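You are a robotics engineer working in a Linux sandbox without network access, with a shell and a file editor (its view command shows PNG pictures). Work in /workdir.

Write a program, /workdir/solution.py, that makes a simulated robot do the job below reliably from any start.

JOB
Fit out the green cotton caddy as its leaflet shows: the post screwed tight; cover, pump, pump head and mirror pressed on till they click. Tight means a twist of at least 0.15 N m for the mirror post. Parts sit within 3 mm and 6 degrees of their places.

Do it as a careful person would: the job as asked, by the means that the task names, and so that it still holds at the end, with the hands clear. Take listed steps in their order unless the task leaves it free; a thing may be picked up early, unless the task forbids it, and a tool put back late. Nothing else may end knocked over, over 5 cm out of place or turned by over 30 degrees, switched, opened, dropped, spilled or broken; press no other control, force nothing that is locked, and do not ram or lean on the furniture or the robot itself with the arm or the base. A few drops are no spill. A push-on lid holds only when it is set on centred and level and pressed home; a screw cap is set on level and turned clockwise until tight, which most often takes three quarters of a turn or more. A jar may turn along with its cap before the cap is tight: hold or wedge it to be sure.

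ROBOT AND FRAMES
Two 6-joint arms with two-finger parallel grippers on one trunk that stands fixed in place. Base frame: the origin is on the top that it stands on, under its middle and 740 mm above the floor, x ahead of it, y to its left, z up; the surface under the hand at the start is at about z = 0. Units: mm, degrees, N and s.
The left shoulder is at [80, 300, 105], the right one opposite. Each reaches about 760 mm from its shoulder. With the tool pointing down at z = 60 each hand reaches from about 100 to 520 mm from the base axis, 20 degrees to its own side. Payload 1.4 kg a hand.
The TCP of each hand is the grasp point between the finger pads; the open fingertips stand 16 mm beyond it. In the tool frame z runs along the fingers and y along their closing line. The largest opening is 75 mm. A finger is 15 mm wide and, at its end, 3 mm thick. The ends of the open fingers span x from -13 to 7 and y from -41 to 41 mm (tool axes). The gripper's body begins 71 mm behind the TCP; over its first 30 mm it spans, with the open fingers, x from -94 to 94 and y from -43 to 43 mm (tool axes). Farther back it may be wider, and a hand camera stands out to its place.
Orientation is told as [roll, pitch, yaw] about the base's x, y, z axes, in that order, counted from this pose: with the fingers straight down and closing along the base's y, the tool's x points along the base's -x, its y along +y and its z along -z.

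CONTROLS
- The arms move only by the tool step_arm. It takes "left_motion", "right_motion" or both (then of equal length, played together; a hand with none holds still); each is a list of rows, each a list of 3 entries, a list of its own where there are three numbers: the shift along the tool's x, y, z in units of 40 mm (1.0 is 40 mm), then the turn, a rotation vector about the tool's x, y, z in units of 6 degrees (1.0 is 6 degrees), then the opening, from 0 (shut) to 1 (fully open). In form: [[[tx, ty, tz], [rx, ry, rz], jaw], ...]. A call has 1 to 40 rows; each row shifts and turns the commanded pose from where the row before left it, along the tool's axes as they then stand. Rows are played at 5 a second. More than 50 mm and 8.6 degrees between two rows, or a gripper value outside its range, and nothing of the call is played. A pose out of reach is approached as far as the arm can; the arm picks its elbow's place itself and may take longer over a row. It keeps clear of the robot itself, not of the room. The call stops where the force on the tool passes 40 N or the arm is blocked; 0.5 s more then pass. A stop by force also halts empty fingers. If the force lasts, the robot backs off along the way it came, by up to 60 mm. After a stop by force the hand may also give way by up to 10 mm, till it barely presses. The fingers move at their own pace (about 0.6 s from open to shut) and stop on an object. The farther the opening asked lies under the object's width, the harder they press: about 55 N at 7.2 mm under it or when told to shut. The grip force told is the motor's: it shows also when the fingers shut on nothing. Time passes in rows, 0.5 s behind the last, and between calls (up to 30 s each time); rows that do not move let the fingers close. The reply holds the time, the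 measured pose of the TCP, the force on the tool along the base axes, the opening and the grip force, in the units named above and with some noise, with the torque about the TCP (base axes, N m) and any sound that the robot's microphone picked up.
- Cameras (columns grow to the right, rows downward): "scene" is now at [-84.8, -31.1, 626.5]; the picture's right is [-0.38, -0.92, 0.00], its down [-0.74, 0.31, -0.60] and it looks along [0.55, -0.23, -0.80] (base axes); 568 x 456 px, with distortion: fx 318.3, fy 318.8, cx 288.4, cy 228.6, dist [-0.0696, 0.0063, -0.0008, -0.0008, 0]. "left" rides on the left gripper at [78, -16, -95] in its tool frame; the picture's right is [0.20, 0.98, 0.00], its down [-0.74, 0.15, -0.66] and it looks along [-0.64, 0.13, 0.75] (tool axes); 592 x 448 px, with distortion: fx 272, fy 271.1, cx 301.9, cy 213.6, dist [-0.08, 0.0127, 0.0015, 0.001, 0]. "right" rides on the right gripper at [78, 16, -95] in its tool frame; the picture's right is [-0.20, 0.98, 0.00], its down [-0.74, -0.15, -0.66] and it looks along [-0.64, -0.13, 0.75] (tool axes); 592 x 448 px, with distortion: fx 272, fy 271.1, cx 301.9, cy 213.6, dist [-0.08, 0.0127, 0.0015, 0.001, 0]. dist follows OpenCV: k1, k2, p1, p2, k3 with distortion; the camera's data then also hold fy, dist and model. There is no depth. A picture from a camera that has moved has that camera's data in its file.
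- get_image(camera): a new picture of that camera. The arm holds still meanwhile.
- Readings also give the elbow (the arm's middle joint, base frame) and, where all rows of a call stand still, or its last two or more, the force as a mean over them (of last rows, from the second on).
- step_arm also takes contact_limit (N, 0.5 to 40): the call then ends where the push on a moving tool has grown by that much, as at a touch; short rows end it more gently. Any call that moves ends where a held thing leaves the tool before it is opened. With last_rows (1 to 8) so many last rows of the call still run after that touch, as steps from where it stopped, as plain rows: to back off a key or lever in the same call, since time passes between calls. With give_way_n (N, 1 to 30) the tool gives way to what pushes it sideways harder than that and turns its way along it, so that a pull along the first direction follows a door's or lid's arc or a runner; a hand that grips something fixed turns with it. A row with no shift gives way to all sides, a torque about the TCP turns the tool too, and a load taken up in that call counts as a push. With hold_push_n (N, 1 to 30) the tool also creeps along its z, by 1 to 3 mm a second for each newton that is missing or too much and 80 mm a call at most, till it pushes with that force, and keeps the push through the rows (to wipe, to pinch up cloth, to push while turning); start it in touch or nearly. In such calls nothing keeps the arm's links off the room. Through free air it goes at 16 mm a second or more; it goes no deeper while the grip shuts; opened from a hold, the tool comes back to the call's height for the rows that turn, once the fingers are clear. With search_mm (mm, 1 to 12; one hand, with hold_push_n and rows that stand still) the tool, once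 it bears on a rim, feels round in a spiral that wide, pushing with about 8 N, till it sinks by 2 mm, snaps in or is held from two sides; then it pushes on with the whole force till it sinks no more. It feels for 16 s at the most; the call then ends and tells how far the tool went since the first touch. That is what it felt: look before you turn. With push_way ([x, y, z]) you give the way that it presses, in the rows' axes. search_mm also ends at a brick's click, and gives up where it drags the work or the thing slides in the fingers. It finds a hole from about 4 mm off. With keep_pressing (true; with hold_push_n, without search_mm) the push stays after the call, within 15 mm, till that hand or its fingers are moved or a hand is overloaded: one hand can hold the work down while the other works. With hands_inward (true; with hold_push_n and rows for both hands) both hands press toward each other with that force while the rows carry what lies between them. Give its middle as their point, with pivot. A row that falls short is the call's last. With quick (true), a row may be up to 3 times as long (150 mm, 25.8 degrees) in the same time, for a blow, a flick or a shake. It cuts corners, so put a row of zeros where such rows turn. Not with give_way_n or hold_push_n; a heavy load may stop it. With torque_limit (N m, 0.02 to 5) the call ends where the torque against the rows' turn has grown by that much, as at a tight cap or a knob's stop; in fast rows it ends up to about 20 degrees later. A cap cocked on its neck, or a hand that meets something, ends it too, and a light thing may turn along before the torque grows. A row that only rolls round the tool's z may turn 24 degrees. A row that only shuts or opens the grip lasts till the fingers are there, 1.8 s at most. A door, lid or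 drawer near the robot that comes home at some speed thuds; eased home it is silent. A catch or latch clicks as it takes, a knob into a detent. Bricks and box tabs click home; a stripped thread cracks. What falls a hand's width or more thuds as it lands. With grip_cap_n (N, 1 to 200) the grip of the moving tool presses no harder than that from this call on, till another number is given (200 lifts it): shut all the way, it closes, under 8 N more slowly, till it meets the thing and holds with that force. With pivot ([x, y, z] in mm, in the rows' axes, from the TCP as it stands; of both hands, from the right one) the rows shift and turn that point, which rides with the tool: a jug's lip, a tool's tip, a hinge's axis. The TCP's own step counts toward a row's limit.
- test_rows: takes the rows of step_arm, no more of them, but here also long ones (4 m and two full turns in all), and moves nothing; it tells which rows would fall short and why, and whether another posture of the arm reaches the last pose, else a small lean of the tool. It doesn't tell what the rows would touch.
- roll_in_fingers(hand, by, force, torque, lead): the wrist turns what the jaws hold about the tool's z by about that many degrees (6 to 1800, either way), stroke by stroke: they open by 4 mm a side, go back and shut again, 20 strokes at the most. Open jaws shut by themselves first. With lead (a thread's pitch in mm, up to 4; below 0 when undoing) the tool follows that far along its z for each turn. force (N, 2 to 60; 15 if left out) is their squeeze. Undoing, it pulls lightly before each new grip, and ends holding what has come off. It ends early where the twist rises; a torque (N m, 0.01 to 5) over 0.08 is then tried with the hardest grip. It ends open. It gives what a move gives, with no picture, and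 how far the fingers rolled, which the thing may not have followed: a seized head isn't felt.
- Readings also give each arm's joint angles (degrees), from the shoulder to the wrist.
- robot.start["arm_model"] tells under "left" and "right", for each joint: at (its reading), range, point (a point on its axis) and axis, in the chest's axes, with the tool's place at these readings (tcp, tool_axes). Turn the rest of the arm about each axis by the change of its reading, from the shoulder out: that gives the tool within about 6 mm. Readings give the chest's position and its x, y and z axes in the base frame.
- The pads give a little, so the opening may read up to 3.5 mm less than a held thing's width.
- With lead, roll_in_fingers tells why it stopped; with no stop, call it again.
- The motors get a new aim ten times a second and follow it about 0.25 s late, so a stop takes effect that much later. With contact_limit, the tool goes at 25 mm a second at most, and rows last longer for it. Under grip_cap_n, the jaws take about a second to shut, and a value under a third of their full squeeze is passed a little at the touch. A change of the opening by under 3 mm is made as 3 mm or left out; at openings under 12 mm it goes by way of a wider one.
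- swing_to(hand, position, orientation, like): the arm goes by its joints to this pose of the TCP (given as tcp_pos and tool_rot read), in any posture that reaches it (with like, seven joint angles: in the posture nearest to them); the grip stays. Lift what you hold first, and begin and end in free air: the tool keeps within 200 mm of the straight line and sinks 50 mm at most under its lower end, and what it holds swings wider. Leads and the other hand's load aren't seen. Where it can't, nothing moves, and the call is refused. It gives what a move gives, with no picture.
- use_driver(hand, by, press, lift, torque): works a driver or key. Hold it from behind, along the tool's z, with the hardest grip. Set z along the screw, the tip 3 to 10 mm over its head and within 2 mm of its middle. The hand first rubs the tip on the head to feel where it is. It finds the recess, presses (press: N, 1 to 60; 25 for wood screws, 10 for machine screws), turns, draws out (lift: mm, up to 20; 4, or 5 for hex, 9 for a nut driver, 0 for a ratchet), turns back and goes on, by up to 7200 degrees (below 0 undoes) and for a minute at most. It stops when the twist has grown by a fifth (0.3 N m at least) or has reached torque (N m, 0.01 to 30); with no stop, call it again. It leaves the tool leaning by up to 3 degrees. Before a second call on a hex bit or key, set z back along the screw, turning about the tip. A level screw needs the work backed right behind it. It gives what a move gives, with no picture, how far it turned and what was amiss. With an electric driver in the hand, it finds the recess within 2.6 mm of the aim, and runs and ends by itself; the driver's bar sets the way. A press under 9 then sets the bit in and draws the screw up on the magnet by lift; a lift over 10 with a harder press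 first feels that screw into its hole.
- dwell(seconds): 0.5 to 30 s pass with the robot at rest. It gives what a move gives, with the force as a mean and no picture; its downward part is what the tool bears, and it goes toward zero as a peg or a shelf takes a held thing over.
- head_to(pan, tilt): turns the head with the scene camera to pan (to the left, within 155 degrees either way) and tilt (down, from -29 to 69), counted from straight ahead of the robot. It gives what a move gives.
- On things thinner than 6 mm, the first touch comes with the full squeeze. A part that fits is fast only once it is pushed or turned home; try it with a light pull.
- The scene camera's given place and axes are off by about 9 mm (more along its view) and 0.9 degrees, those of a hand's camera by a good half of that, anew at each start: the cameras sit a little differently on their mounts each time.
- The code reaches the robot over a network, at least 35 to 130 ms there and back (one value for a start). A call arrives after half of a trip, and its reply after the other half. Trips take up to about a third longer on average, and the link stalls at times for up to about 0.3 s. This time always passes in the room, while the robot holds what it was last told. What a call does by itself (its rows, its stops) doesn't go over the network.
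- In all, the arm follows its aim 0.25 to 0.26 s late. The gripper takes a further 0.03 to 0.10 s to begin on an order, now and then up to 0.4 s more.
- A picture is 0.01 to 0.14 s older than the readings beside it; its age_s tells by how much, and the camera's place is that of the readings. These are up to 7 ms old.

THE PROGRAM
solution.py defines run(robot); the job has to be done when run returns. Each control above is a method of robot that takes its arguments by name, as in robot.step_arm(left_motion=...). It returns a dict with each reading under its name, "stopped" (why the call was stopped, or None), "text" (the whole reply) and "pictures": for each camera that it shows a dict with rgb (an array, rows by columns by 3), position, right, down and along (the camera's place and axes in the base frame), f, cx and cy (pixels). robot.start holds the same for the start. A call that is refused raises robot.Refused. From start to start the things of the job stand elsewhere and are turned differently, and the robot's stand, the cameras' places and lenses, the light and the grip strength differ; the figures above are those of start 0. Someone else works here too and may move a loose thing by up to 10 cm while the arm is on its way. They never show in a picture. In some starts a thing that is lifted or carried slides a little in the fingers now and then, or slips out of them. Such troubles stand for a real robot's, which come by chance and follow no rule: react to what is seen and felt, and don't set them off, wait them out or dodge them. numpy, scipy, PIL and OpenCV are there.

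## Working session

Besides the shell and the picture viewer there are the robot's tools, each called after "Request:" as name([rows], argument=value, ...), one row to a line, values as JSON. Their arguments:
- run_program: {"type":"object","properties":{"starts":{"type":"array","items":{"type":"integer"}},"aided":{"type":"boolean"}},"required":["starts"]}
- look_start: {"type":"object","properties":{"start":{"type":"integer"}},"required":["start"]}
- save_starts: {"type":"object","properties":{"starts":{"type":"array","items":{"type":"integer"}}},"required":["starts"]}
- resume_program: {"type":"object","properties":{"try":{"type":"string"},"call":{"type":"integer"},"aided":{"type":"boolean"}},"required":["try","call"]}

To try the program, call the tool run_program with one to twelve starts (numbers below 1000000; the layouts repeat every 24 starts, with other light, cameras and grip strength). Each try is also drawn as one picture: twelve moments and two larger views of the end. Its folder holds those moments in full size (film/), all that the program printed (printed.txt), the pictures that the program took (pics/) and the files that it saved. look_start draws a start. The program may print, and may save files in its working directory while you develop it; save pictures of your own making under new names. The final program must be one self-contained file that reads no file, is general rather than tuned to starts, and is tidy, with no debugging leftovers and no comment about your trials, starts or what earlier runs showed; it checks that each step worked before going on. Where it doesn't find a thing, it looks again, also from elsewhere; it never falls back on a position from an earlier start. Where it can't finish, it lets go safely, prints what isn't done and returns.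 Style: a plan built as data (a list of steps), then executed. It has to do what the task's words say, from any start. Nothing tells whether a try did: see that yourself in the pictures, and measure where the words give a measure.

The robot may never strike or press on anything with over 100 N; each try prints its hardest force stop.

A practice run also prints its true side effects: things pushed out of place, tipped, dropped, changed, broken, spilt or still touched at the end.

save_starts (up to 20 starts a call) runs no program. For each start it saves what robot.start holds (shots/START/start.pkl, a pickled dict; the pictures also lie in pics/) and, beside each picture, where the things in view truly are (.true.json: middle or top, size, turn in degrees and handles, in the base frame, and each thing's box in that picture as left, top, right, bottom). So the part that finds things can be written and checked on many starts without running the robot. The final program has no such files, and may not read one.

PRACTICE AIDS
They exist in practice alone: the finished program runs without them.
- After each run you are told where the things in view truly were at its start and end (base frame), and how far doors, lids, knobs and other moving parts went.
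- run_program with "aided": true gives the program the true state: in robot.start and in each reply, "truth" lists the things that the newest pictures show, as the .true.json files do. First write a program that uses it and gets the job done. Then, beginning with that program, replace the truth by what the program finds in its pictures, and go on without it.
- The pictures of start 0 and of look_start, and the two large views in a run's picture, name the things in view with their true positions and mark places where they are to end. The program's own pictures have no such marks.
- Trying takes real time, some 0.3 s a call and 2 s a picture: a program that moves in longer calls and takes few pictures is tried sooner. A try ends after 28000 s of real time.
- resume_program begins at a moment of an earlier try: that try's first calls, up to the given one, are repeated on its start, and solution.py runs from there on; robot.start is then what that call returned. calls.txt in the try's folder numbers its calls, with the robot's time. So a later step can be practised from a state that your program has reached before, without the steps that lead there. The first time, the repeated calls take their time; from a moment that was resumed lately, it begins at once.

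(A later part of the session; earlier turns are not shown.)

```bash
cd /workdir; cat src/50_room.py src/55_choice.py src/58_search.py src/60_setup.py src/27_plan.py
```

```text
# ---------------------------------------------------------------- the room

FAR = 60


def kind(name):
    return name.split()[0]


def body_points(side):
    """Points on the gripper's body and on its camera, in the tool's frame."""
    lens = (80, 16 if side == 'right' else -16)
    solids = (block(-135, -58, 50, 45, 'black', at=(-43, 0)), block(-135, -104, 45, 25, 'black', at=(50, 0)),
              block(-116, -78, 19, 19, 'black', 8, lens))
    return np.vstack([np.vstack([s.skin(9)[:, :3], s.ring(1, 6)[0]]) for s in solids])


BODIES = {side: body_points(side) for side in ('left', 'right')}
FINGERS = np.vstack([hand_shape(1).hull[::2], [[x, y, 16] for x in (-6, 0, 6.7) for y in (-3.5, -.5, .5, 3.5)]])


def hand_points(arm, opening):
    fingers = FINGERS + np.sign(FINGERS) * [0, (opening - 1) / 2, 0]
    return np.vstack([fingers[::-1], BODIES[arm.side][::2]])


class Room:
    """Where the things are believed to be, and how an arm gets about among them."""

    def __init__(self, poses=(), **more):
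        self.poses = dict(poses, **more)

    def blockers(self, without=()):
        return np.vstack([np.zeros((0, 26, 4))] + [SHAPES[kind(name)].opaque @ inv(frame)
                                                   for name, frame in self.poses.items() if name not in without])

    def distances(self, points, without=()):
        """How far each point is from the nearest thing, up to FAR."""
        points = np.c_[points, np.ones(len(points))]
        result = np.full(len(points), float(FAR))
        for name, frame in self.poses.items():
            if name not in without:
                shape, local = SHAPES[kind(name)], points @ inv(frame).T
                near = (norm(local[:, :2], axis=1) < shape.radius + FAR) & (local[:, 2] < shape.height + FAR)
                for planes in shape.planes:
                    result[near] = np.minimum(result[near], (local[near] @ planes.T).max(1, initial=-FAR))
        return result

    def clearance(self, arm, joints, points, without=()):
        """The least room round these points of the tool's frame, and round the arm, over a path of joint angles."""
        if arm.margin(joints).min() < 1.5:
            return -FAR
        tools, (_, elbow, wrist, side, _) = arm.tool_at(joints), arm.chain(joints)
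        hand = (points @ tools[:, :3, :3].transpose(0, 2, 1) + tools[:, None, :3, 3]).reshape(-1, 3)
        links = [elbow + k * (wrist - elbow) for k in np.linspace(0, 1, 7)] + [side, side @ pose((-55, 0, 0))]
        links = np.vstack(links)[:, :3, 3]
        return min(self.distances(hand, without).min(), 2 * (self.distances(links, without).min() - 40))

    def route(self, arm, goal, load, wanted):
        """The legs of a way to a pose of the tool, with the wanted room round it: up, across and down.

        An empty hand goes high over everything; a load, given by its points, is kept low.
        """
        ends = np.array([arm.target, arm.joints_for(goal)])
        if arm.margin(ends[1]) < 0:
            raise Trouble('a pose is out of the %s hand\'s reach' % arm.side)
        points = np.vstack([hand_points(arm, float(arm.reading('width')))] + [load] * (load is not None))
        rooms = [self.clearance(arm, end[None], points) for end in ends]
        best, levels = (-FAR, None), arm.tool_at(ends)[:, 2, 3]
        wish = max(130, levels[1]) if load is None else 0
        for height in sorted(np.arange(levels.min(), 300, 15), key=lambda h: max(h - wish, 2 * (wish - h))):
            up, down = (self.ascent(arm, end, height) for end in ends)
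            if up is None or down is None:
                continue
            upright = min(wanted + 2 + self.clearance(arm, leg, points) - min(6, end)
                          for leg, end in zip((up, down), rooms))
            for across in self.crossings(arm, up[-1], down[-1], load is not None) if upright > best[0] else ():
                floor = min((points @ tool[2, :3]).min() + tool[2, 3] for tool in arm.tool_at(across))
                room = min(self.clearance(arm, across, points), floor + 4, upright)
                if room > best[0]:
                    best = (room, [leg for leg in (up[1:], across[1:], down[-2::-1]) if len(leg)])
                if room >= wanted:
                    return best[1]
        if best[0] < 6:
            raise Trouble('there is no free way for the %s hand' % arm.side)
        return best[1]

    @staticmethod
    def ascent(arm, joints, height):
        """Joint angles that take the tool up to this height; it tilts outward where the arm needs that."""
        path, start, tilt = [joints], arm.tool_at(joints), 0
        outward = unit(start[:3, 3] - arm.foot[:3, 3])
        axis = unit(np.cross(outward, [0, 0, 1]))
        for lift in np.linspace(0, height - start[2, 3], 2 + max(0, int((height - start[2, 3]) / 20)))[1:]:
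            while lift > 0:
                joints = arm.joints_for(pose(start[:3, 3] + [0, 0, lift], axis * tilt) @ pose(turn=start[:3, :3]))
                if arm.margin(joints) >= 2.5:
                    path.append(joints)
                    break
                tilt += 2
                if tilt > 30:
                    return None

    @staticmethod
    def sweep(arm, start, end, step=25, pull=0):
        """Joint angles from start to end; pull draws the arm in and up on the way."""
        ends = arm.tool_at(np.array([start, end]))
        count = 2 + int(max(norm(ends[1, :3, 3] - ends[0, :3, 3]) / step, abs(end - start).max() * 4 / step))
        share = np.linspace(0, 1, count)[:, None]
        return start + share * (end - start) + np.sin(np.pi * share) * [0, -pull, .6 * pull, 0, 0, 0]

    def crossings(self, arm, start, end, loaded):
        """Ways from start to end, as joint angles. A load goes slowly, and round things rather than over them."""
        if not loaded:
            return [self.sweep(arm, start, end, pull=pull) for pull in (0, 15)]
        ways = [self.sweep(arm, start, end, 12)]
        tools, share = arm.tool_at(ways[0]), np.linspace(0, 1, len(ways[0]))[:, None]
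        first, line = tools[0, :3, 3].copy(), (tools[-1] - tools[0])[:3, 3]
        for bow in (0, 30, -30, 60, -60, 90, -90, 120, -120):
            tools[:, :3, 3] = first + share * line + bow * np.sin(np.pi * share) * unit(np.cross(line, [0, 0, 1]))
            ways.append(arm.joints_for(tools))
        return ways


# ---------------------------------------------------------------- choosing a grasp

# A choice: the tool's poses in the part's frame where it is taken and where it is set down, and the pose it goes to.
Choice = namedtuple('Choice', 'cost arm grasp release goal')
SPARE = 12      # how much wider than a part the fingers open
TILTS = (10, 5, 15, 0, 20, 25, 30, 35)
PRESSER = Grip(0, 0, 16, 20)        # the shut fingers, pressing with their tips


def cheapest(choices):
    return min(choices, key=lambda choice: choice.cost, default=None)


def grip_pose(grip, turn, tilt, roll=0):
    return tool_pose((0, 0, grip.height), turn, tilt, roll) @ pose((0, 0, -grip.depth))


def tightness(room, arm, tool, opening, lift, without):
    """How awkward it is to have the hand at this pose and lift it from there; infinite where that cannot be."""
    joints = arm.joints_for(np.array([raised(tool, height) for height in np.linspace(0, lift, 3)]))
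    margin, points = arm.margin(joints).min(), hand_points(arm, opening)
    if margin < 2.5:
        return np.inf
    floor = moved(tool, points[points[:, 2] < -15])[:, 2].min()
    wide = min(floor, room.clearance(arm, joints, points[len(FINGERS):], without)) / 2
    gap = min(wide, room.clearance(arm, joints, points[:len(FINGERS)], without))
    near = apart(tool, arm.foot) < 240 or apart(tool, np.eye(4)) < 260
    if gap < .3 or near and not arm.clears_robot(arm.joints_for(raised(tool, -4))):
        return np.inf
    return max(0, 12 / (gap + 1) - 1) + max(0, 7 - margin) / 4


def best_turn(room, arm, grip, leaning, frame, lift, spare, without, swing=0):
    """The cheapest way to have the hand on a part at this pose, and lift it: the cost and the tool's pose there.

    leaning holds the tool's tilt and roll, spare the extra opening and swing the turn wished, from straight outward.
    """
    wished, best = arm.bearing(frame) - heading(frame) + swing, (np.inf, None)
    turns = wished - swing + np.arange(-105, 106, 15) if grip.turns is None else grip.turns
    for turn in sorted(turns, key=lambda turn: abs(wrap(turn - wished))):
        cost, tool = (wrap(turn - wished) / 60) ** 2, frame @ grip_pose(grip, turn, *leaning)
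        if cost < best[0]:
            cost += tightness(room, arm, tool, grip.width + spare, lift, without)
            best = (cost, tool) if cost < best[0] else best
    return best


def lift_from(frame):
    """How far a part at this pose is lifted before it is carried."""
    return max(20, RACK_TOP + 12 - frame[2, 3]) if frame[2, 3] > 2 and not lies(frame) else 20


def choose(room, arms, step, seat, attempt=0):
    """The cheapest choice for taking a step's part and setting it on the seat; later attempts prefer other ones."""
    name, screwed = step.part, step.finish == 'screw'
    grip, frame, random, choices = GRIPS[kind(name)], room.poses[name], np.random.default_rng(attempt), []
    entry = 14 if step.finish == 'slide' else step.rims[0]
    low = raised(seat, step.rims[0] - entry)
    arms = [arm for arm in arms if arm.side == 'right' or not screwed]
    for roll, arm, tilt in product(grip.rolls, arms, (0,) if screwed else TILTS):
        reach = max(apart(frame, arm.foot), apart(seat, arm.foot))
        cost = abs(tilt - 8) / 12 + abs(roll) / 10 + reach / 200 + min(attempt, 2) * random.random()
        if not choices or cost < cheapest(choices).cost:
            taking, grasp = best_turn(room, arm, grip, (tilt, roll), frame, lift_from(frame) + 5, SPARE, [name])
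            if grasp is not None:
                setting, release = best_turn(room, arm, grip, (tilt, roll), low, entry + 14, 7, [name], 75 * screwed)
                if release is not None:
                    choices.append(Choice(cost + taking + setting, arm, inv(frame) @ grasp, inv(low) @ release, seat))
    return cheapest(choices)


def side_choices(room, arms, name, frame, tilts, goals, lift):
    """The choices for taking a lying part, with the tool at these tilts from its axis, to one of the goals."""
    grip, up = GRIPS[kind(name)], np.degrees(np.arctan2(frame[2, 1], frame[2, 0]))
    grip = grip._replace(depth=max(grip.depth, 20 - frame[2, 3] - grip.height * frame[2, 2]))
    for arm, tilt, side in product(arms, tilts, (1, -1)):
        tool = grip_pose(grip, up + 90 + 90 * side, tilt * side)
        taking = tightness(room, arm, frame @ tool, grip.width + SPARE, 30, [name]) + apart(frame, arm.foot) / 200
        for goal in goals if np.isfinite(taking) else ():
            setting = tightness(room, arm, goal @ tool, grip.width + SPARE, lift, [name])
            if np.isfinite(setting):
                turn = norm(twist(inv(frame) @ goal)[3:]) / 60
                yield Choice(taking + setting + turn + apart(frame, goal) / 100, arm, tool, tool, goal)


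def choose_righting(room, arms, name, spots):
    """The choice for standing a lying part up on one of the spots or, failing that, for laying it so that it can be."""
    shape, frame, tilts = SHAPES[kind(name)], room.poses[name], (55, 62, 70, 48)

    def free(rest):
        goals = [spot @ spin(2, turn) @ rest for spot in spots for turn in range(0, 360, 30)]
        return [goal for goal in goals if room.distances(moved(goal, shape.hull[::3]), [name]).min() > 15]

    upright = free(np.eye(4))
    direct = cheapest(side_choices(room, arms, name, frame, tilts, upright, 50))
    if direct:
        return direct
    turnings = side_choices(room, arms, name, frame, (90, 72, 108), free(shape.lying()), 30)
    for turning in sorted(turnings, key=lambda choice: choice.cost)[:40]:
        if any(choice.cost < 8 for choice in side_choices(room, arms, name, turning.goal, tilts[:2], upright, 50)):
            return turning


def choose_press(room, arm, other, post):
    """The tool's pose for pressing on the floor of the caddy's far well, clear of the other hand on the post."""
    spot = room.poses['caddy'] @ pose((-100, 0, 4))
    room = Room(room.poses, swing=pose(post, (0, 0, other.bearing(pose(post)))))
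    options = [(cost + (30 - tilt) / 10, tool) for tilt in range(30, 0, -5)
               for cost, tool in [best_turn(room, arm, PRESSER, (tilt, 0), spot, 30, 0, ['caddy'])]]
    return min(options, key=lambda option: option[0])[1], room


def choose_pinch(room, arms, fitted, goal):
    """The arm, the grip and the tool's pose in the caddy's frame for dragging it to the goal by a wall, or None."""
    caddy, options = room.poses['caddy'], []
    wells = [(step.seat[0], WELLS[step.part]) for step in PLAN if step.part in WELLS and step.part not in fitted]
    for arm, (x, inner), side, turn, tilt in product(arms, wells, (1, -1), (0, 180), TILTS[::2]):
        grip, wall = Grip(CADDY_SIDE - inner, 16, 8, 30, (turn,)), pose((x, side * (CADDY_SIDE + inner) / 2, 0))
        costs, tools = zip(*[best_turn(room, arm, grip, (tilt, 0), frame @ wall, 30, SPARE, ['caddy'])
                             for frame in (caddy, goal)])
        if np.isfinite(costs).all():
            options.append((sum(costs) + abs(x) / 50 + tilt / 20, (arm, grip, inv(caddy) @ tools[0])))
    return min(options, key=lambda option: option[0], default=(0, None))[1]




# ---------------------------------------------------------------- finding things

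WORK_AREA = (100, 620, -460, 360)
LOOSE = [step.part for step in PLAN if step.part not in RACK_SEATS] + ['cup']
Sighting = namedtuple('Sighting', 'merit pose')
Offer = namedtuple('Offer', 'name pose gain middle radius')


def sightings(picture, shape, turns=(0,), step=4, count=6, rest=np.eye(4), area=WORK_AREA):
    """The likeliest poses of a shape that rests on the table in the given way, best first."""
    (x0, x1, y0, y1), size, sigma = area, 20 * step, step * picture.data['f'] / picture.camera[2, 3] / 2
    tile = np.mgrid[-10:10, -10:10, 0:1].reshape(3, -1).T * step + [step / 2, step / 2, 0]

    def scores(frame, shifts):
        edges, (points, paints) = picture.edges(shape, frame, 5 + shape.radius / 20), picture.faces(shape, frame)
        skip = 1 + len(points) // 40
        pixels = [picture.project(moved(frame, spots) + shifts[:, None]) for spots in (edges.points, points[::skip])]
        return picture.score(edges, *pixels, paints[::skip], sigma)

    rows, found = np.zeros((0, 4)), []
    for x, y, turn in product(np.arange(x0, x1, size) + size / 2, np.arange(y0, y1, size) + size / 2, turns):
        if picture.covers(tile[::19], pose((x, y, 0))).any():
            score = scores(pose((x, y, 0), (0, 0, turn)) @ rest, tile)
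            rows = np.vstack([rows, np.c_[score, tile[:, :2] + [x, y], np.full(len(tile), turn)]])
    while len(rows) and count:
        _, x, y, turn = rows[np.argmax(rows[:, 0])]
        rows, count = rows[norm(rows[:, 1:3] - [x, y], axis=1) > 20], count - 1
        spread = [.8 * step, .8 * step, 0, 0, 0, np.ptp(turns) / len(turns) / 2]
        match = Fit(picture, shape, pose((x, y, 0), (0, 0, turn)) @ rest, spread, pose((x, y, 0))).match()
        if match.seen > 15 and match.share > .45:
            found.append(Sighting(scores(match.pose, np.zeros((1, 3)))[0] + match.edges, match.pose))
    return sorted(found, key=lambda sighting: -sighting.merit)


def sight_caddy(picture, shape):
    """The caddy's pose from the green patch that it makes on the table, or None."""
    x0, x1, y0, y1 = WORK_AREA
    spots = np.moveaxis(np.mgrid[x0 - 40:x1 - 100:2, y0:y1:2, 17:18], 0, -1)[:, :, 0]
    green = (sample(picture.map('green', 1), picture.project(spots)) > .5).astype(np.uint8)
    count, labels, stats, _ = cv2.connectedComponentsWithStats(cv2.morphologyEx(green, cv2.MORPH_CLOSE, np.ones((7, 7))))
    if count < 2:
        return None
    patch = spots[labels == 1 + np.argmax(stats[1:, cv2.CC_STAT_AREA])][:, :2]
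    middle, (wide, high), angle = cv2.minAreaRect(patch.astype(np.float32))
    fits = [Fit(picture, shape, pose((*middle, 0), (0, 0, angle + 90 * (wide < high) + turn)),
                [6, 6, 8, .5, .5, 2]).match() for turn in (0, 180)]
    best = max(fits, key=lambda match: match.edges)
    return best.pose if best.edges > .45 and best.colour > .6 else None


def sight_loose(picture, room, names, traces, lost, ruled_out):
    """The poses of these loose things, as far as they show, such that no two share a place.

    The room holds the things already found and traces the poses where the others last were. Lost things may also lie
    on their sides. ruled_out tells which poses a closer look has shown to be wrong.
    """
    offers = []
    for name in names:
        shape = SHAPES[kind(name)]
        found = sightings(picture, shape, (0, 30, 60) if name == 'bottle' else (0,))
        if name in lost:
            area = np.repeat(traces[name][:2, 3], 2) + [-200, 200, -200, 200]
            found += sightings(picture, shape, np.arange(0, 360, 15), 4, 10, shape.lying(), area)
        for merit, frame in found:
            distance = apart(frame, traces.get(name, frame))
            gain = merit - (1.25 if shape.radius > 15 else .9) - max(distance / 1e4, (distance - 120) / 400)
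            if gain > 0 and room.distances(moved(frame, shape.hull[::3])).min() > -4 and not ruled_out(name, frame):
                offers.append(Offer(name, frame, gain, shape.middle(frame), shape.radius))
    if not offers:
        return {}
    clashes = np.array([[a.name == b.name or apart(a.middle, b.middle) < .85 * (a.radius + b.radius)
                         for a in offers] for b in offers])
    limit = LinearConstraint(clashes + np.eye(len(offers)) * (len(offers) - 1), ub=len(offers))
    taken = milp([-offer.gain for offer in offers], constraints=limit, integrality=1).x
    return {offer.name: offer.pose for offer, share in zip(offers, taken) if share > .5}


# ---------------------------------------------------------------- getting ready

PARKS = {'left': tool_pose((195, 490, 220), 50, 25), 'right': tool_pose((195, -490, 220), -50, 25)}
HEAD_VIEWS = ((-10, 52), (12, 58), (-28, 55))
LOOKOUTS = {'left': np.array([[-30, -18, 104, 76, 89, -22], [-12, 0, 89, 76, 108, 82]], float),     # joint angles
            'right': np.array([[30, -18, 104, 76, 91, 22], [12, 0, 89, 76, 72, -82]], float)}


def caddy_views(arm, room, count):
    """Varied joint angles at which the hand's camera sees the whole caddy, in an order that is short to go through."""
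    caddy, random = room.poses['caddy'], np.random.default_rng(1)
    points = hand_points(arm, 75)[::2]
    places = random.uniform([150, -220, 120], [460, 220, 200], (6000, 3)) + [0, caddy[1, 3], 0]
    offsets = places - arm.foot[:3, 3]
    roll, tilt, yaw = random.uniform([-18, 0, -95], [18, 38, 95], (len(places), 3)).T
    tools = (pose(places) @ spin(2, np.degrees(np.arctan2(offsets[:, 1], offsets[:, 0]))) @ spin(0, roll)
             @ spin(1, -tilt) @ spin(2, yaw) @ DOWN)
    joints = arm.joints_for(tools)
    ends = inv(tools @ arm.camera_in_hand) @ caddy @ np.array([[-120, 0, 17, 1], [120, 0, 17, 1]]).T
    x, y = ends[:, 0] / ends[:, 2], ends[:, 1] / ends[:, 2]
    good = ((ends[:, 2] > 50) & (norm(ends[:, :3], axis=1) < 400) & (abs(x) < .95) & (y > -.7) & (y < .1)).all(1)
    joints = joints[good & (arm.margin(joints) > 6) & (joints[:, 2] > 45) & (norm(offsets[:, :2], axis=1) > 200)][:150]
    joints = np.array([q for q in joints if room.clearance(arm, q[None], points) > 38])
    if len(joints) < count:
        raise Trouble('the %s hand has no view of the caddy' % arm.side)
    chosen, weights = [joints[np.argmin(norm(joints - np.median(joints, 0), axis=1))]], [1, 1, 1, 1, 1.5, .5]
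    while len(chosen) < count:
        chosen.append(joints[np.argmax(norm((joints[:, None] - chosen) * weights, axis=2).min(1))])
    tour = [chosen.pop(0)]
    while chosen:
        tour.append(chosen.pop(int(np.argmin(abs(chosen - tour[-1]).max(1)))))
    return tour


# ---------------------------------------------------------------- the plan

# A grip: the width between the fingers, the height on the part's axis at which they meet it, how far beyond the TCP
# that is, the squeeze (N), and the turns about the axis (None: any) and sideways rolls that leave it the same grip.
Grip = namedtuple('Grip', 'width height depth force turns rolls', defaults=(None, (0,)))
GRIPS = {
    'dish': Grip(52, 11, 10, 20),
    'post': Grip(22, 78, 3, 30),
    'pot': Grip(54, 27, 7, 25),
    'bottle': Grip(40, 47, 3, 30, (0, 90, 180, 270)),
    'tube': Grip(58, 66, 2, 15),
    'pads': Grip(50, 25, 8, 6),
    'bundle': Grip(41, 57, 3, 12),
    'pump': Grip(29, 50.5, 9, 50),
    'cover': Grip(54, 42, 3, 30),
    'head': Grip(34, 16.5, 6, 50),
    'lid': Grip(18, 22.5, 8, 20),
    'spatula': Grip(4, 72, 2, 25, (0, 180)),
    'brush': Grip(23, 95, 2, 20),
    'mirror': Grip(64, 48, 0, 50, (90, 270), (0, 12, -12, 24, -24)),
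}

# A step: the part, the thing that takes it, its seat in that thing's frame, the heights over the seat at which it has
# to pass a rim, and how it is finished: set down, let slide down a tube, pressed till it clicks or screwed tight.
Step = namedtuple('Step', 'part host seat rims finish')
PLAN = [
    Step('dish', 'caddy', (99, 13, 19), (13,), 'set'),
    Step('post', 'caddy', (99, 13, 22.4), (10,), 'screw'),
    Step('pot', 'caddy', (-28, 0, 5), (13,), 'set'),
    Step('bottle', 'caddy', (34, 0, 5), (13,), 'set'),
    Step('tube', 'caddy', (-97, 0, 5), (13,), 'set'),
    Step('pads 1', 'tube', (0, 0, 4), (74,), 'slide'),
    Step('pads 2', 'tube', (0, 0, 34), (44,), 'slide'),
    Step('bundle', 'pot', (0, 0, 4), (36,), 'set'),
    Step('pump', 'bottle', (0, 0, 18), (51, 11), 'press'),
    Step('cover', 'pot', (0, 0, 30), (46, 10), 'press'),
    Step('head', 'pump', (0, 0, 61), (9,), 'press'),
    Step('lid', 'tube', (0, 0, 71), (7,), 'set'),
    Step('spatula', 'caddy', (114, -28.2, 3), (15,), 'set'),
    Step('brush', 'caddy', (79, -28.2, 3), (15,), 'set'),
    Step('mirror', 'post', (0, 0, 87), (10,), 'press'),
]
PLAY = {'tube': .6, 'pot': .8, 'bottle': 1.2, 'pump': 1.3, 'post': .8}   # how far a host may stand off its seat
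WELLS = {'tube': 29.8, 'pot': 27.8, 'bottle': 20.9}     # half the width of each part's well
CADDY_SIDE, RACK_TOP = 42.9, 44
RACK_SEATS = {'pump': pose((-78, 0, 4)), 'brush': pose((-28, 0, 24)), 'spatula': pose((22, 0, 24)),
              'mirror': pose((79, 0, 44), (0, 0, 90))}
```

```bash
cd /workdir; sed -n 270,322p src/70_job.py; grep -n "" runs/029_start5/out.txt | sed -n 1,400p | grep -n -A45 "left the tool" | cut -c1-260 | head -90
```

```text
        about = guess @ pose((0, 0, hold.grip.height), (0, 0, heading(hold.choice.grasp @ spin(2, 90)) + 90))
        edge_on = hold.grip.width < 6
        match, slid = (self.measure(picture, hold.name, spread, guess, about)
                       for spread in ([1, .5, .6, 1.2, 2.5, 1], [3, .7, .6 if edge_on else 6, 2, 8, 1]))
        log('  held', twist(inv(about) @ match.pose @ inv(guess) @ about), np.round(match[1:3], 2).tolist(), 'wide', twist(inv(about) @ slid.pose @ inv(guess) @ about), round(slid.edges, 2), hold.arm.reading('width'))
        if slid.edges > match.edges + .1:
            log('  SLID')
            match, hold.anchor = slid, inv(picture.tool) @ slid.pose
        if match.edges < .3 or hold.lost():
            raise Trouble('the %s is not in the hand as it should be' % hold.name)
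        hold.pose = inv(picture.tool) @ match.pose

    def line_up(self, step, first=False):
        """Looks at the held part and at its seat; gives the seat."""
        picture = self.hold.arm.look()
        self.see_held(picture)
        return self.see_seat(picture, step, first)

    def inspect(self, arm, step):
        """Looks whether a part that was let go sits on its seat."""
        picture = arm.look()
        seat = self.see_seat(picture, step, True)
        guess = pose((seat - self.seat(step))[:3, 3]) @ self.room.poses[step.part]
        match = self.measure(picture, step.part, [1, 1, 3, 1.5, 1.5, 1], guess)
        log('  seated', twist(inv(guess) @ match.pose), np.round(match[1:], 2).tolist())
        if match.edges < .28 or (match.pose - guess)[2, 3] > 4.5:
            self.fitted.remove(step.part)
            del self.room.poses[step.part]
            raise Trouble('the %s does not sit in its place' % step.part)

    # ---- handling

    def headroom(self, arm, tool, name):
        """How far to raise the tool from a grip on this part for the fingers to be over it, as far as the arm can."""
        over = (SHAPES[kind(name)].hull - [0, 0, GRIPS[kind(name)].height]) @ self.room.poses[name][2, :3]
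        heights = np.arange(over.max() + 25, 0, -3)
        return next((h for h in heights if arm.margin(arm.joints_for(raised(tool, h))) > 2.5), 0)

    def chooser(self, step, seat):
        return lambda: choose(self.room, self.arms.values(), step, seat, self.attempt)

    def approach(self, name, chooser):
        """Brings a hand over a part and measures it and its neighbours there; gives the chooser's last choice."""
        poses, hover = self.room.poses, None
        for _ in range(4):
            choice = chooser()
            if choice is None:
                raise Trouble('no hand can bring the %s to its place' % name)
            log('STEP' if hover is None else ' replan', name, choice.arm.side, 'tilt', round(lean(choice.grasp @ DOWN)), 'cost', round(choice.cost, 1), 'goal', choice.goal[:3, 3], round(lean(choice.goal)))
            arm, grasp = choice.arm, poses[name] @ choice.grasp
            if hover is not None and apart(hover, grasp) < 8 and norm(twist(inv(hover) @ grasp)[3:]) < 8:
                return choice
            for other in self.arms.values():
78:78:[216 456]    SAYS step_arm stopped in row 12 (right hand): the held thing left the tool; the commanded pose is now the measured one stopped in row 12 (right hand): the held thing left the tool; the commanded pose is now the measured one
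79-79:[216 456] TROUBLE the right arm was stopped on its way
80-80:[226 479] SURVEY missing [] cadd 0 leaf -1 rack -1 pump 1 brus 2 spat 6 mirr 6 dish 0 post 0 pot 1 bott 4 tube 6 pads 2 pads 3 bund 3 cove 3 head 4 lid 4 cup -1
81-81:[226 479] STEP post right tilt 0 cost 2.3 goal [ 276.5 -217.3   22.4] 0
82-82:[234 511]   part cover [-0.3  2.6 -0.5  0.   0.   0. ] [0.65, 0.97, 0.03, 88.0, 0.81]
83-83:[234 511]   part post [-0.5 -0.6 -0.1  0.   0.  -0. ] [0.6, 0.97, 0.0, 157.0, 0.87]
84-84:[234 511]  replan post right tilt 0 cost 2.3 goal [ 276.5 -217.3   22.4] 0
85-85:[236 512]   part post [-0.3  0.2 -0.1  0.   0.  -0. ] [0.57, 0.96, 0.0, 165.0, 0.87]
86-86:[238 514]   part post [-0.4 -0.3 -0.1  0.   0.  -0. ] [0.58, 0.88, 0.0, 197.0, 0.87]
87-87:[238 514]   grasp off [ 0.3  0.1 -0.8 -0.1 -0.   0.3]
88-88:[240 518]   width 21.4 26.0
89-89:[245 530]   holding 30.000000000000018 -26.99154547949712 [-0.5 -0.3  1.4]
90-90:[246 532]   turn 0 z 102.1 twist 0.17 [-3.  4. 18.]
91-91:[247 534]   turn 0 z 101.7 twist 0.24 [ -4. -10.  23.]
92-92:[255 551]   true [(array([98.8, 12.7, 23. ]), 0)]
93-93:[255 551] SNAP 2
94-94:[255 551] STEP pot right tilt 10 cost 3.3 goal [265.4 -90.1   5. ] 0
95-95:[260 559]   part bundle [-1.2  0.3 -0.4  0.   0.   0. ] [0.61, 0.87, 0.0, 181.0, 0.9]
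96-96:[260 559]   part pot [ 0.7  1.4 -0.4  0.   0.   0. ] [0.62, 0.87, 0.38, 330.0, 1.0]
97-97:[260 559]  replan pot right tilt 10 cost 3.4 goal [265.4 -90.1   5. ] 0
98-98:[262 562]   part pot [-0.3  0.2 -0.7  0.   0.   0. ] [0.62, 0.9, 0.41, 341.0, 1.0]
99-99:[264 564]   part pot [ 0.2 -0.1 -1.1  0.   0.   0. ] [0.6, 0.93, 0.4, 344.0, 0.88]
100-100:[264 564]   grasp off [ 0.8 -0.3 -2.4 -0.2 -0.2 -0. ]
101-101:[267 569]   width 53.0 25.5
102-102:[269 570]   held [-1.7  0.4  1.7 -0.3  0.3 -0. ] [0.63, 0.93] wide [-1.2  0.3  2.4 -0.3  0.5  0. ] 0.65 53.0
103-103:[271 574]   held [-1.7  0.3  1.8 -0.3  0.7  0. ] [0.59, 0.93] wide [-1.2  0.3  2.3 -0.3  0.7  0. ] 0.6 53.0
104-104:[271 574]   caddy [-1.1  0.1 -0.3  0.1  0.1  0.1] [0.65, 1.0, 0.0, 527.0, 0.53]
105-105:[273 576]   held [-1.7  0.4  1.8 -0.3  0.7  0. ] [0.58, 0.91] wide [-1.2  0.3  2.3 -0.2  0.8  0. ] 0.6 53.0
106-106:[273 576]   caddy [ 0.4  0.1 -0.3  0.1  0.1 -0.1] [0.64, 1.0, 0.0, 552.0, 0.52]
107-107:[273 576]   at 13 0 [-2.6  0.1 16.5]
108-108:[276 581]   held [-1.6  0.4  1.8 -0.2  0.7 -0. ] [0.59, 0.89] wide [-1.1  0.3  2.4 -0.2  0.5  0. ] 0.61 53.0
109-109:[276 581]   caddy [ 0.9  0.8 -0.5  0.1  0.1 -0.3] [0.62, 1.0, 0.0, 619.0, 0.53]
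110-110:[276 581]   at 13 1 [-0.4 -0.   5.3] free [-0.2 -0.4 16.2] bias [0.1 0.3 0. ] [-0.3  0.6  1. ]
111-111:[278 584]   push 3 [-0.5 -0.6 -1.1] [-0.2 -0.6  0.5]
112-112:[279 585]   low [-0.2 -0.7 -0.7]
113-113:[283 588]   caddy [ 0.9  0.9  0.1  0.1  0.  -0.4] [0.67, 1.0, 0.0, 554.0, 0.57]
114-114:[283 588]   seated [-0.8 -0.  -0.5  0.1 -0.5 -0. ] [0.63, 0.9, 0.64, 256.0, 0.77]
115-115:[283 588]   true [(array([-27. ,  -0.5,   5. ]), 0)]
116-116:[283 588] SNAP 3
117-117:[283 588] STEP bottle left tilt 25 cost 5.5 goal [ 265.1 -152.     5. ] 0
118-118:[291 603]   part lid [-2.6 -0.8 -0.2  0.   0.   0. ] [0.68, 0.95, 0.75, 137.0, 1.0]
119-119:[291 603]   part bottle [-2.3 -3.3 -0.8  0.   0.  -1.5] [0.57, 0.87, 0.0, 158.0, 0.74]
120-120:[291 603]  replan bottle left tilt 25 cost 5.5 goal [ 265.1 -152.     5. ] 0
121-121:[293 606]   part bottle [ 1.8 -0.3 -1.2  0.   0.  -0.5] [0.54, 0.87, 0.0, 178.0, 0.78]
122-122:[295 609]   part bottle [-1.2 -1.4 -1.6  0.   0.   1.1] [0.56, 0.87, 0.01, 237.0, 0.89]
123-123:[295 609]   grasp off [-31.3  15.  -29.3  -5.2  -6.3   3.4]
```

```bash
cd /workdir; cat dev/hooks.py dev/x3.py dev/snap.py dev/calls.py; ls runs/029_start5 | head -20
```

```text
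# ---- development hooks
import pickle,time as _time,traceback
np.set_printoptions(precision=1,suppress=True,linewidth=220)
OUT=open('out.txt','w');LOG=dict(calls=[],fits=[],pics=[]);STATE=dict(truth={},t=0,n=0)
def log(*a): print('[%d %.0f]'%(STATE['n'],STATE['t']),*a,file=OUT,flush=True)
class Spy:
    def __init__(s,r):
        s.r=r;s.start=r.start;s.Refused=r.Refused;s.note(r.start)
    def note(s,rd):
        seen={}
        for t in rd.get('truth',[]) or []:
            seen.setdefault(t['name'],[]).append(t)
        for n,l in seen.items():
            old=STATE['truth'].get(n)
            if old and len(old)==len(l)==1 and abs(np.array(old[0]['centre'])-l[0]['centre']).max()>1.5 and not STATE.get('quiet')==n:log('   TRUTH',n,old[0]['centre'],'->',l[0]['centre'],'yaw',l[0]['yaw'],'tilt',l[0]['tilt'])
            if not old or len(l)>=len(old):STATE['truth'][n]=l
        STATE['last']=rd.get('truth')
    def __getattr__(s,name):
        def f(**k):
            rd=getattr(s.r,name)(**k);STATE['t']=rd.get('t',STATE['t']);STATE['n']+=name!='test_rows'
            if name=='get_image':
                s.note(rd);d=rd['pictures'][k['camera']];d['id']=len(LOG['pics']);LOG['pics'].append(dict(data=dict(d,rgb=cv2.imencode('.png',d['rgb'])[1]),truth=rd.get('truth'),n=STATE['n']))
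            else:
                LOG['calls'].append(dict(name=name,k=k,n=STATE['n'],rd={a:b for a,b in rd.items() if a not in('pictures','truth')}))
                extra=[l for l in rd['text'].split('\n') if not l.startswith(('t:','left_','right_','chest','head pan','truth')) and 'joints allow' not in l]
                if (extra or rd.get('stopped')) and name!='test_rows':log('   SAYS',name,rd.get('stopped'),' | '.join(extra)[:400])
            return rd
        return f
_match=Fit.match
def _logged(self,*a,**k):
    m=_match(self,*a,**k);name=next((n for n,s in SHAPES.items() if s is self.shape),'hand');p=self.picture
    LOG['fits'].append(dict(name=name,n=STATE['n'],match=tuple(m),guess=self.about@self.local,about=self.about,basis=self.basis,pics=[dict(id=p.data.get('id'),camera=p.camera,gain=p.gain,blockers=p.blockers.astype(np.float32),tool=getattr(p,'tool',None))]))
    return m
Fit.match=_logged
def survey_errors(job):
    tp=true_poses(STATE['last'] or [])
    if 'caddy' not in dict(tp):return {n:T[:2,3].round().tolist() for n,T in job.room.poses.items()}
    E=job.room.poses['caddy']@inv(dict(tp)['caddy'])
    return ' '.join('%s %.0f'%(n[:4],min([apart(F,E@T) for k,T in tp if k==kind(n)],default=-1)) for n,F in job.room.poses.items())
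import base64,zlib
def snapshot(job,k):
    st=dict(k=k,n=STATE['n'],job={a:b for a,b in job.__dict__.items() if a not in('robot','arms','room')},room=job.room.__dict__,
      arms={s:{a:b for a,b in A.__dict__.items() if a not in('robot','reply')} for s,A in job.arms.items()},state={a:b for a,b in STATE.items()})
    LOG.setdefault('snaps',{})[k]=pickle.dumps(st);log('SNAP',k)
def restore(robot):
    if 'arm_model' in robot.start and robot.start.get('t',0)==0 or 'RESUME' not in globals():return None,0
    snaps=[pickle.loads(s) for s in pickle.loads(zlib.decompress(base64.b64decode(RESUME)))]
    st=min(snaps,key=lambda s:abs(s['state']['t']-robot.start['t']));late=abs(st['state']['t']-robot.start['t'])>1.5
    job=Job.__new__(Job);job.__dict__.update(st['job']);job.robot=robot;job.room=Room();job.room.__dict__.update(st['room']);job.arms={}
    for s,d in st['arms'].items():
        A=job.arms[s]=Arm.__new__(Arm);A.__dict__.update(d);A.robot=robot;A.clicked=False;A.reply=robot.start
        if late or not hasattr(A,'doubt'):A.lose_aim();A.opening=max(0,float(A.reading('width')))
    job.__dict__.setdefault('view',None);job.__dict__.setdefault('traces',dict(job.first_poses))
    STATE.update(st['state']);return job,st['k']
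def run(robot):
    t0=_time.time()
    try: main(Spy(robot))
    except Exception: log(traceback.format_exc());print(traceback.format_exc()[-600:])
    finally: log('real s',round(_time.time()-t0));pickle.dump(LOG,open('log.pkl','wb'))
_do=Job.do
def _logged_do(job,step):
    STATE['quiet']=[a for a,v in NAMES.items() if v==kind(step.part)][0];k=PLAN.index(step)
    if k not in LOG.get('snaps',{}):snapshot(job,k)
    _do(job,step)
    tp=true_poses(STATE['last'] or []);C=dict(tp).get('caddy')
    if C is not None: log('  true',[(twist(inv(C)@T)[:3],t['tilt']) for (n,T),t in zip(tp,[t for t in STATE['last'] if t['name'] in NAMES]) if n==kind(step.part)])
Job.do=_logged_do
def main(robot):
    job,first=restore(robot)
    if job is None:return true_run(robot)
    for step in PLAN[first:globals().get('LAST',15)]:job.persist(job.do,step)
    job.stand_back()
from show import *
import types
class R:
    def test_rows(s,**k):return dict(text='')
def snap(run,k):
    L=load(run)
    class U(pickle.Unpickler):
        def find_class(s,m,n):
            return globals()[n] if n in('Choice','Hold','Grip','Step') else super().find_class(m,n)
    import io;st=U(io.BytesIO(L['snaps'][k])).load();room=Room();room.__dict__.update(st['room']);arms={}
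    for s,d in st['arms'].items():
        A=arms[s]=Arm.__new__(Arm);A.__dict__.update(d);A.robot=R();A.reply={s+'_width':60}
    return L,room,arms,st
if __name__=='__main__':
  for a in sys.argv[1:]:
    run,part=a.split(':');k=[s.part for s in PLAN].index(part);st=PLAN[k];L,room,arms,S=snap(run,k)
    seat=pose(moved(room.poses[st.host],st.seat),(0,0,heading(room.poses['caddy'])))
    g=GRIPS[kind(part)];F=room.poses[part];print(a,F[:3,3],round(heading(F)),'seat',seat[:3,3],round(heading(seat)))
    for arm in arms.values():
      for tilt in sorted(g.tilts):
        lift=RACK_TOP-F[2,3]+15 if F[2,3]>2 else 30
        o=[best_turn(room,arm,g,tilt,F,lift,SPARE,[part]),best_turn(room,arm,g,tilt,seat,st.rims[0]+14,7,[part])]
        if o[0][1] is not None or o[1][1] is not None:print(' ',arm.side,tilt,[(round(float(c),1),None if t is None else round(heading(t@DOWN))) for c,t in o])
    n1=L['snaps'].get(k+1) and snap(run,k+1)[3]['n'] or 1e9
    T=[c['rd']['text'] for c in L['calls'] if c['name']=='test_rows' and S['n']<=c['n']<n1]
    import collections,re;print(collections.Counter(re.sub(r'[\d.]+','N',t)[:170] for t in T).most_common(3))
# calls.py run first last side
import sys,pickle,numpy as np
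np.set_printoptions(precision=1,suppress=True,linewidth=200)
L=pickle.load(open(f'/workdir/runs/{sys.argv[1]}/log.pkl','rb'));s=sys.argv[4]
for c in L['calls']:
    if int(sys.argv[2])<=c['n']<=int(sys.argv[3]) and c['name']=='step_arm':
        r=c['rd'];k=c['k'];m=[x for x in k if x.endswith('motion')][0]
        print(c['n'],r['t'],m[0],len(k[m]),r[s+'_tcp_pos'],r[s+'_tool_rot'],r[s+'_ft_force'],r[s+'_width'],r[s+'_grip_force'],r.get('stopped') or '')
calls.txt
film
film.png
log.pkl
out.txt
pics
printed.txt
solution.py
```

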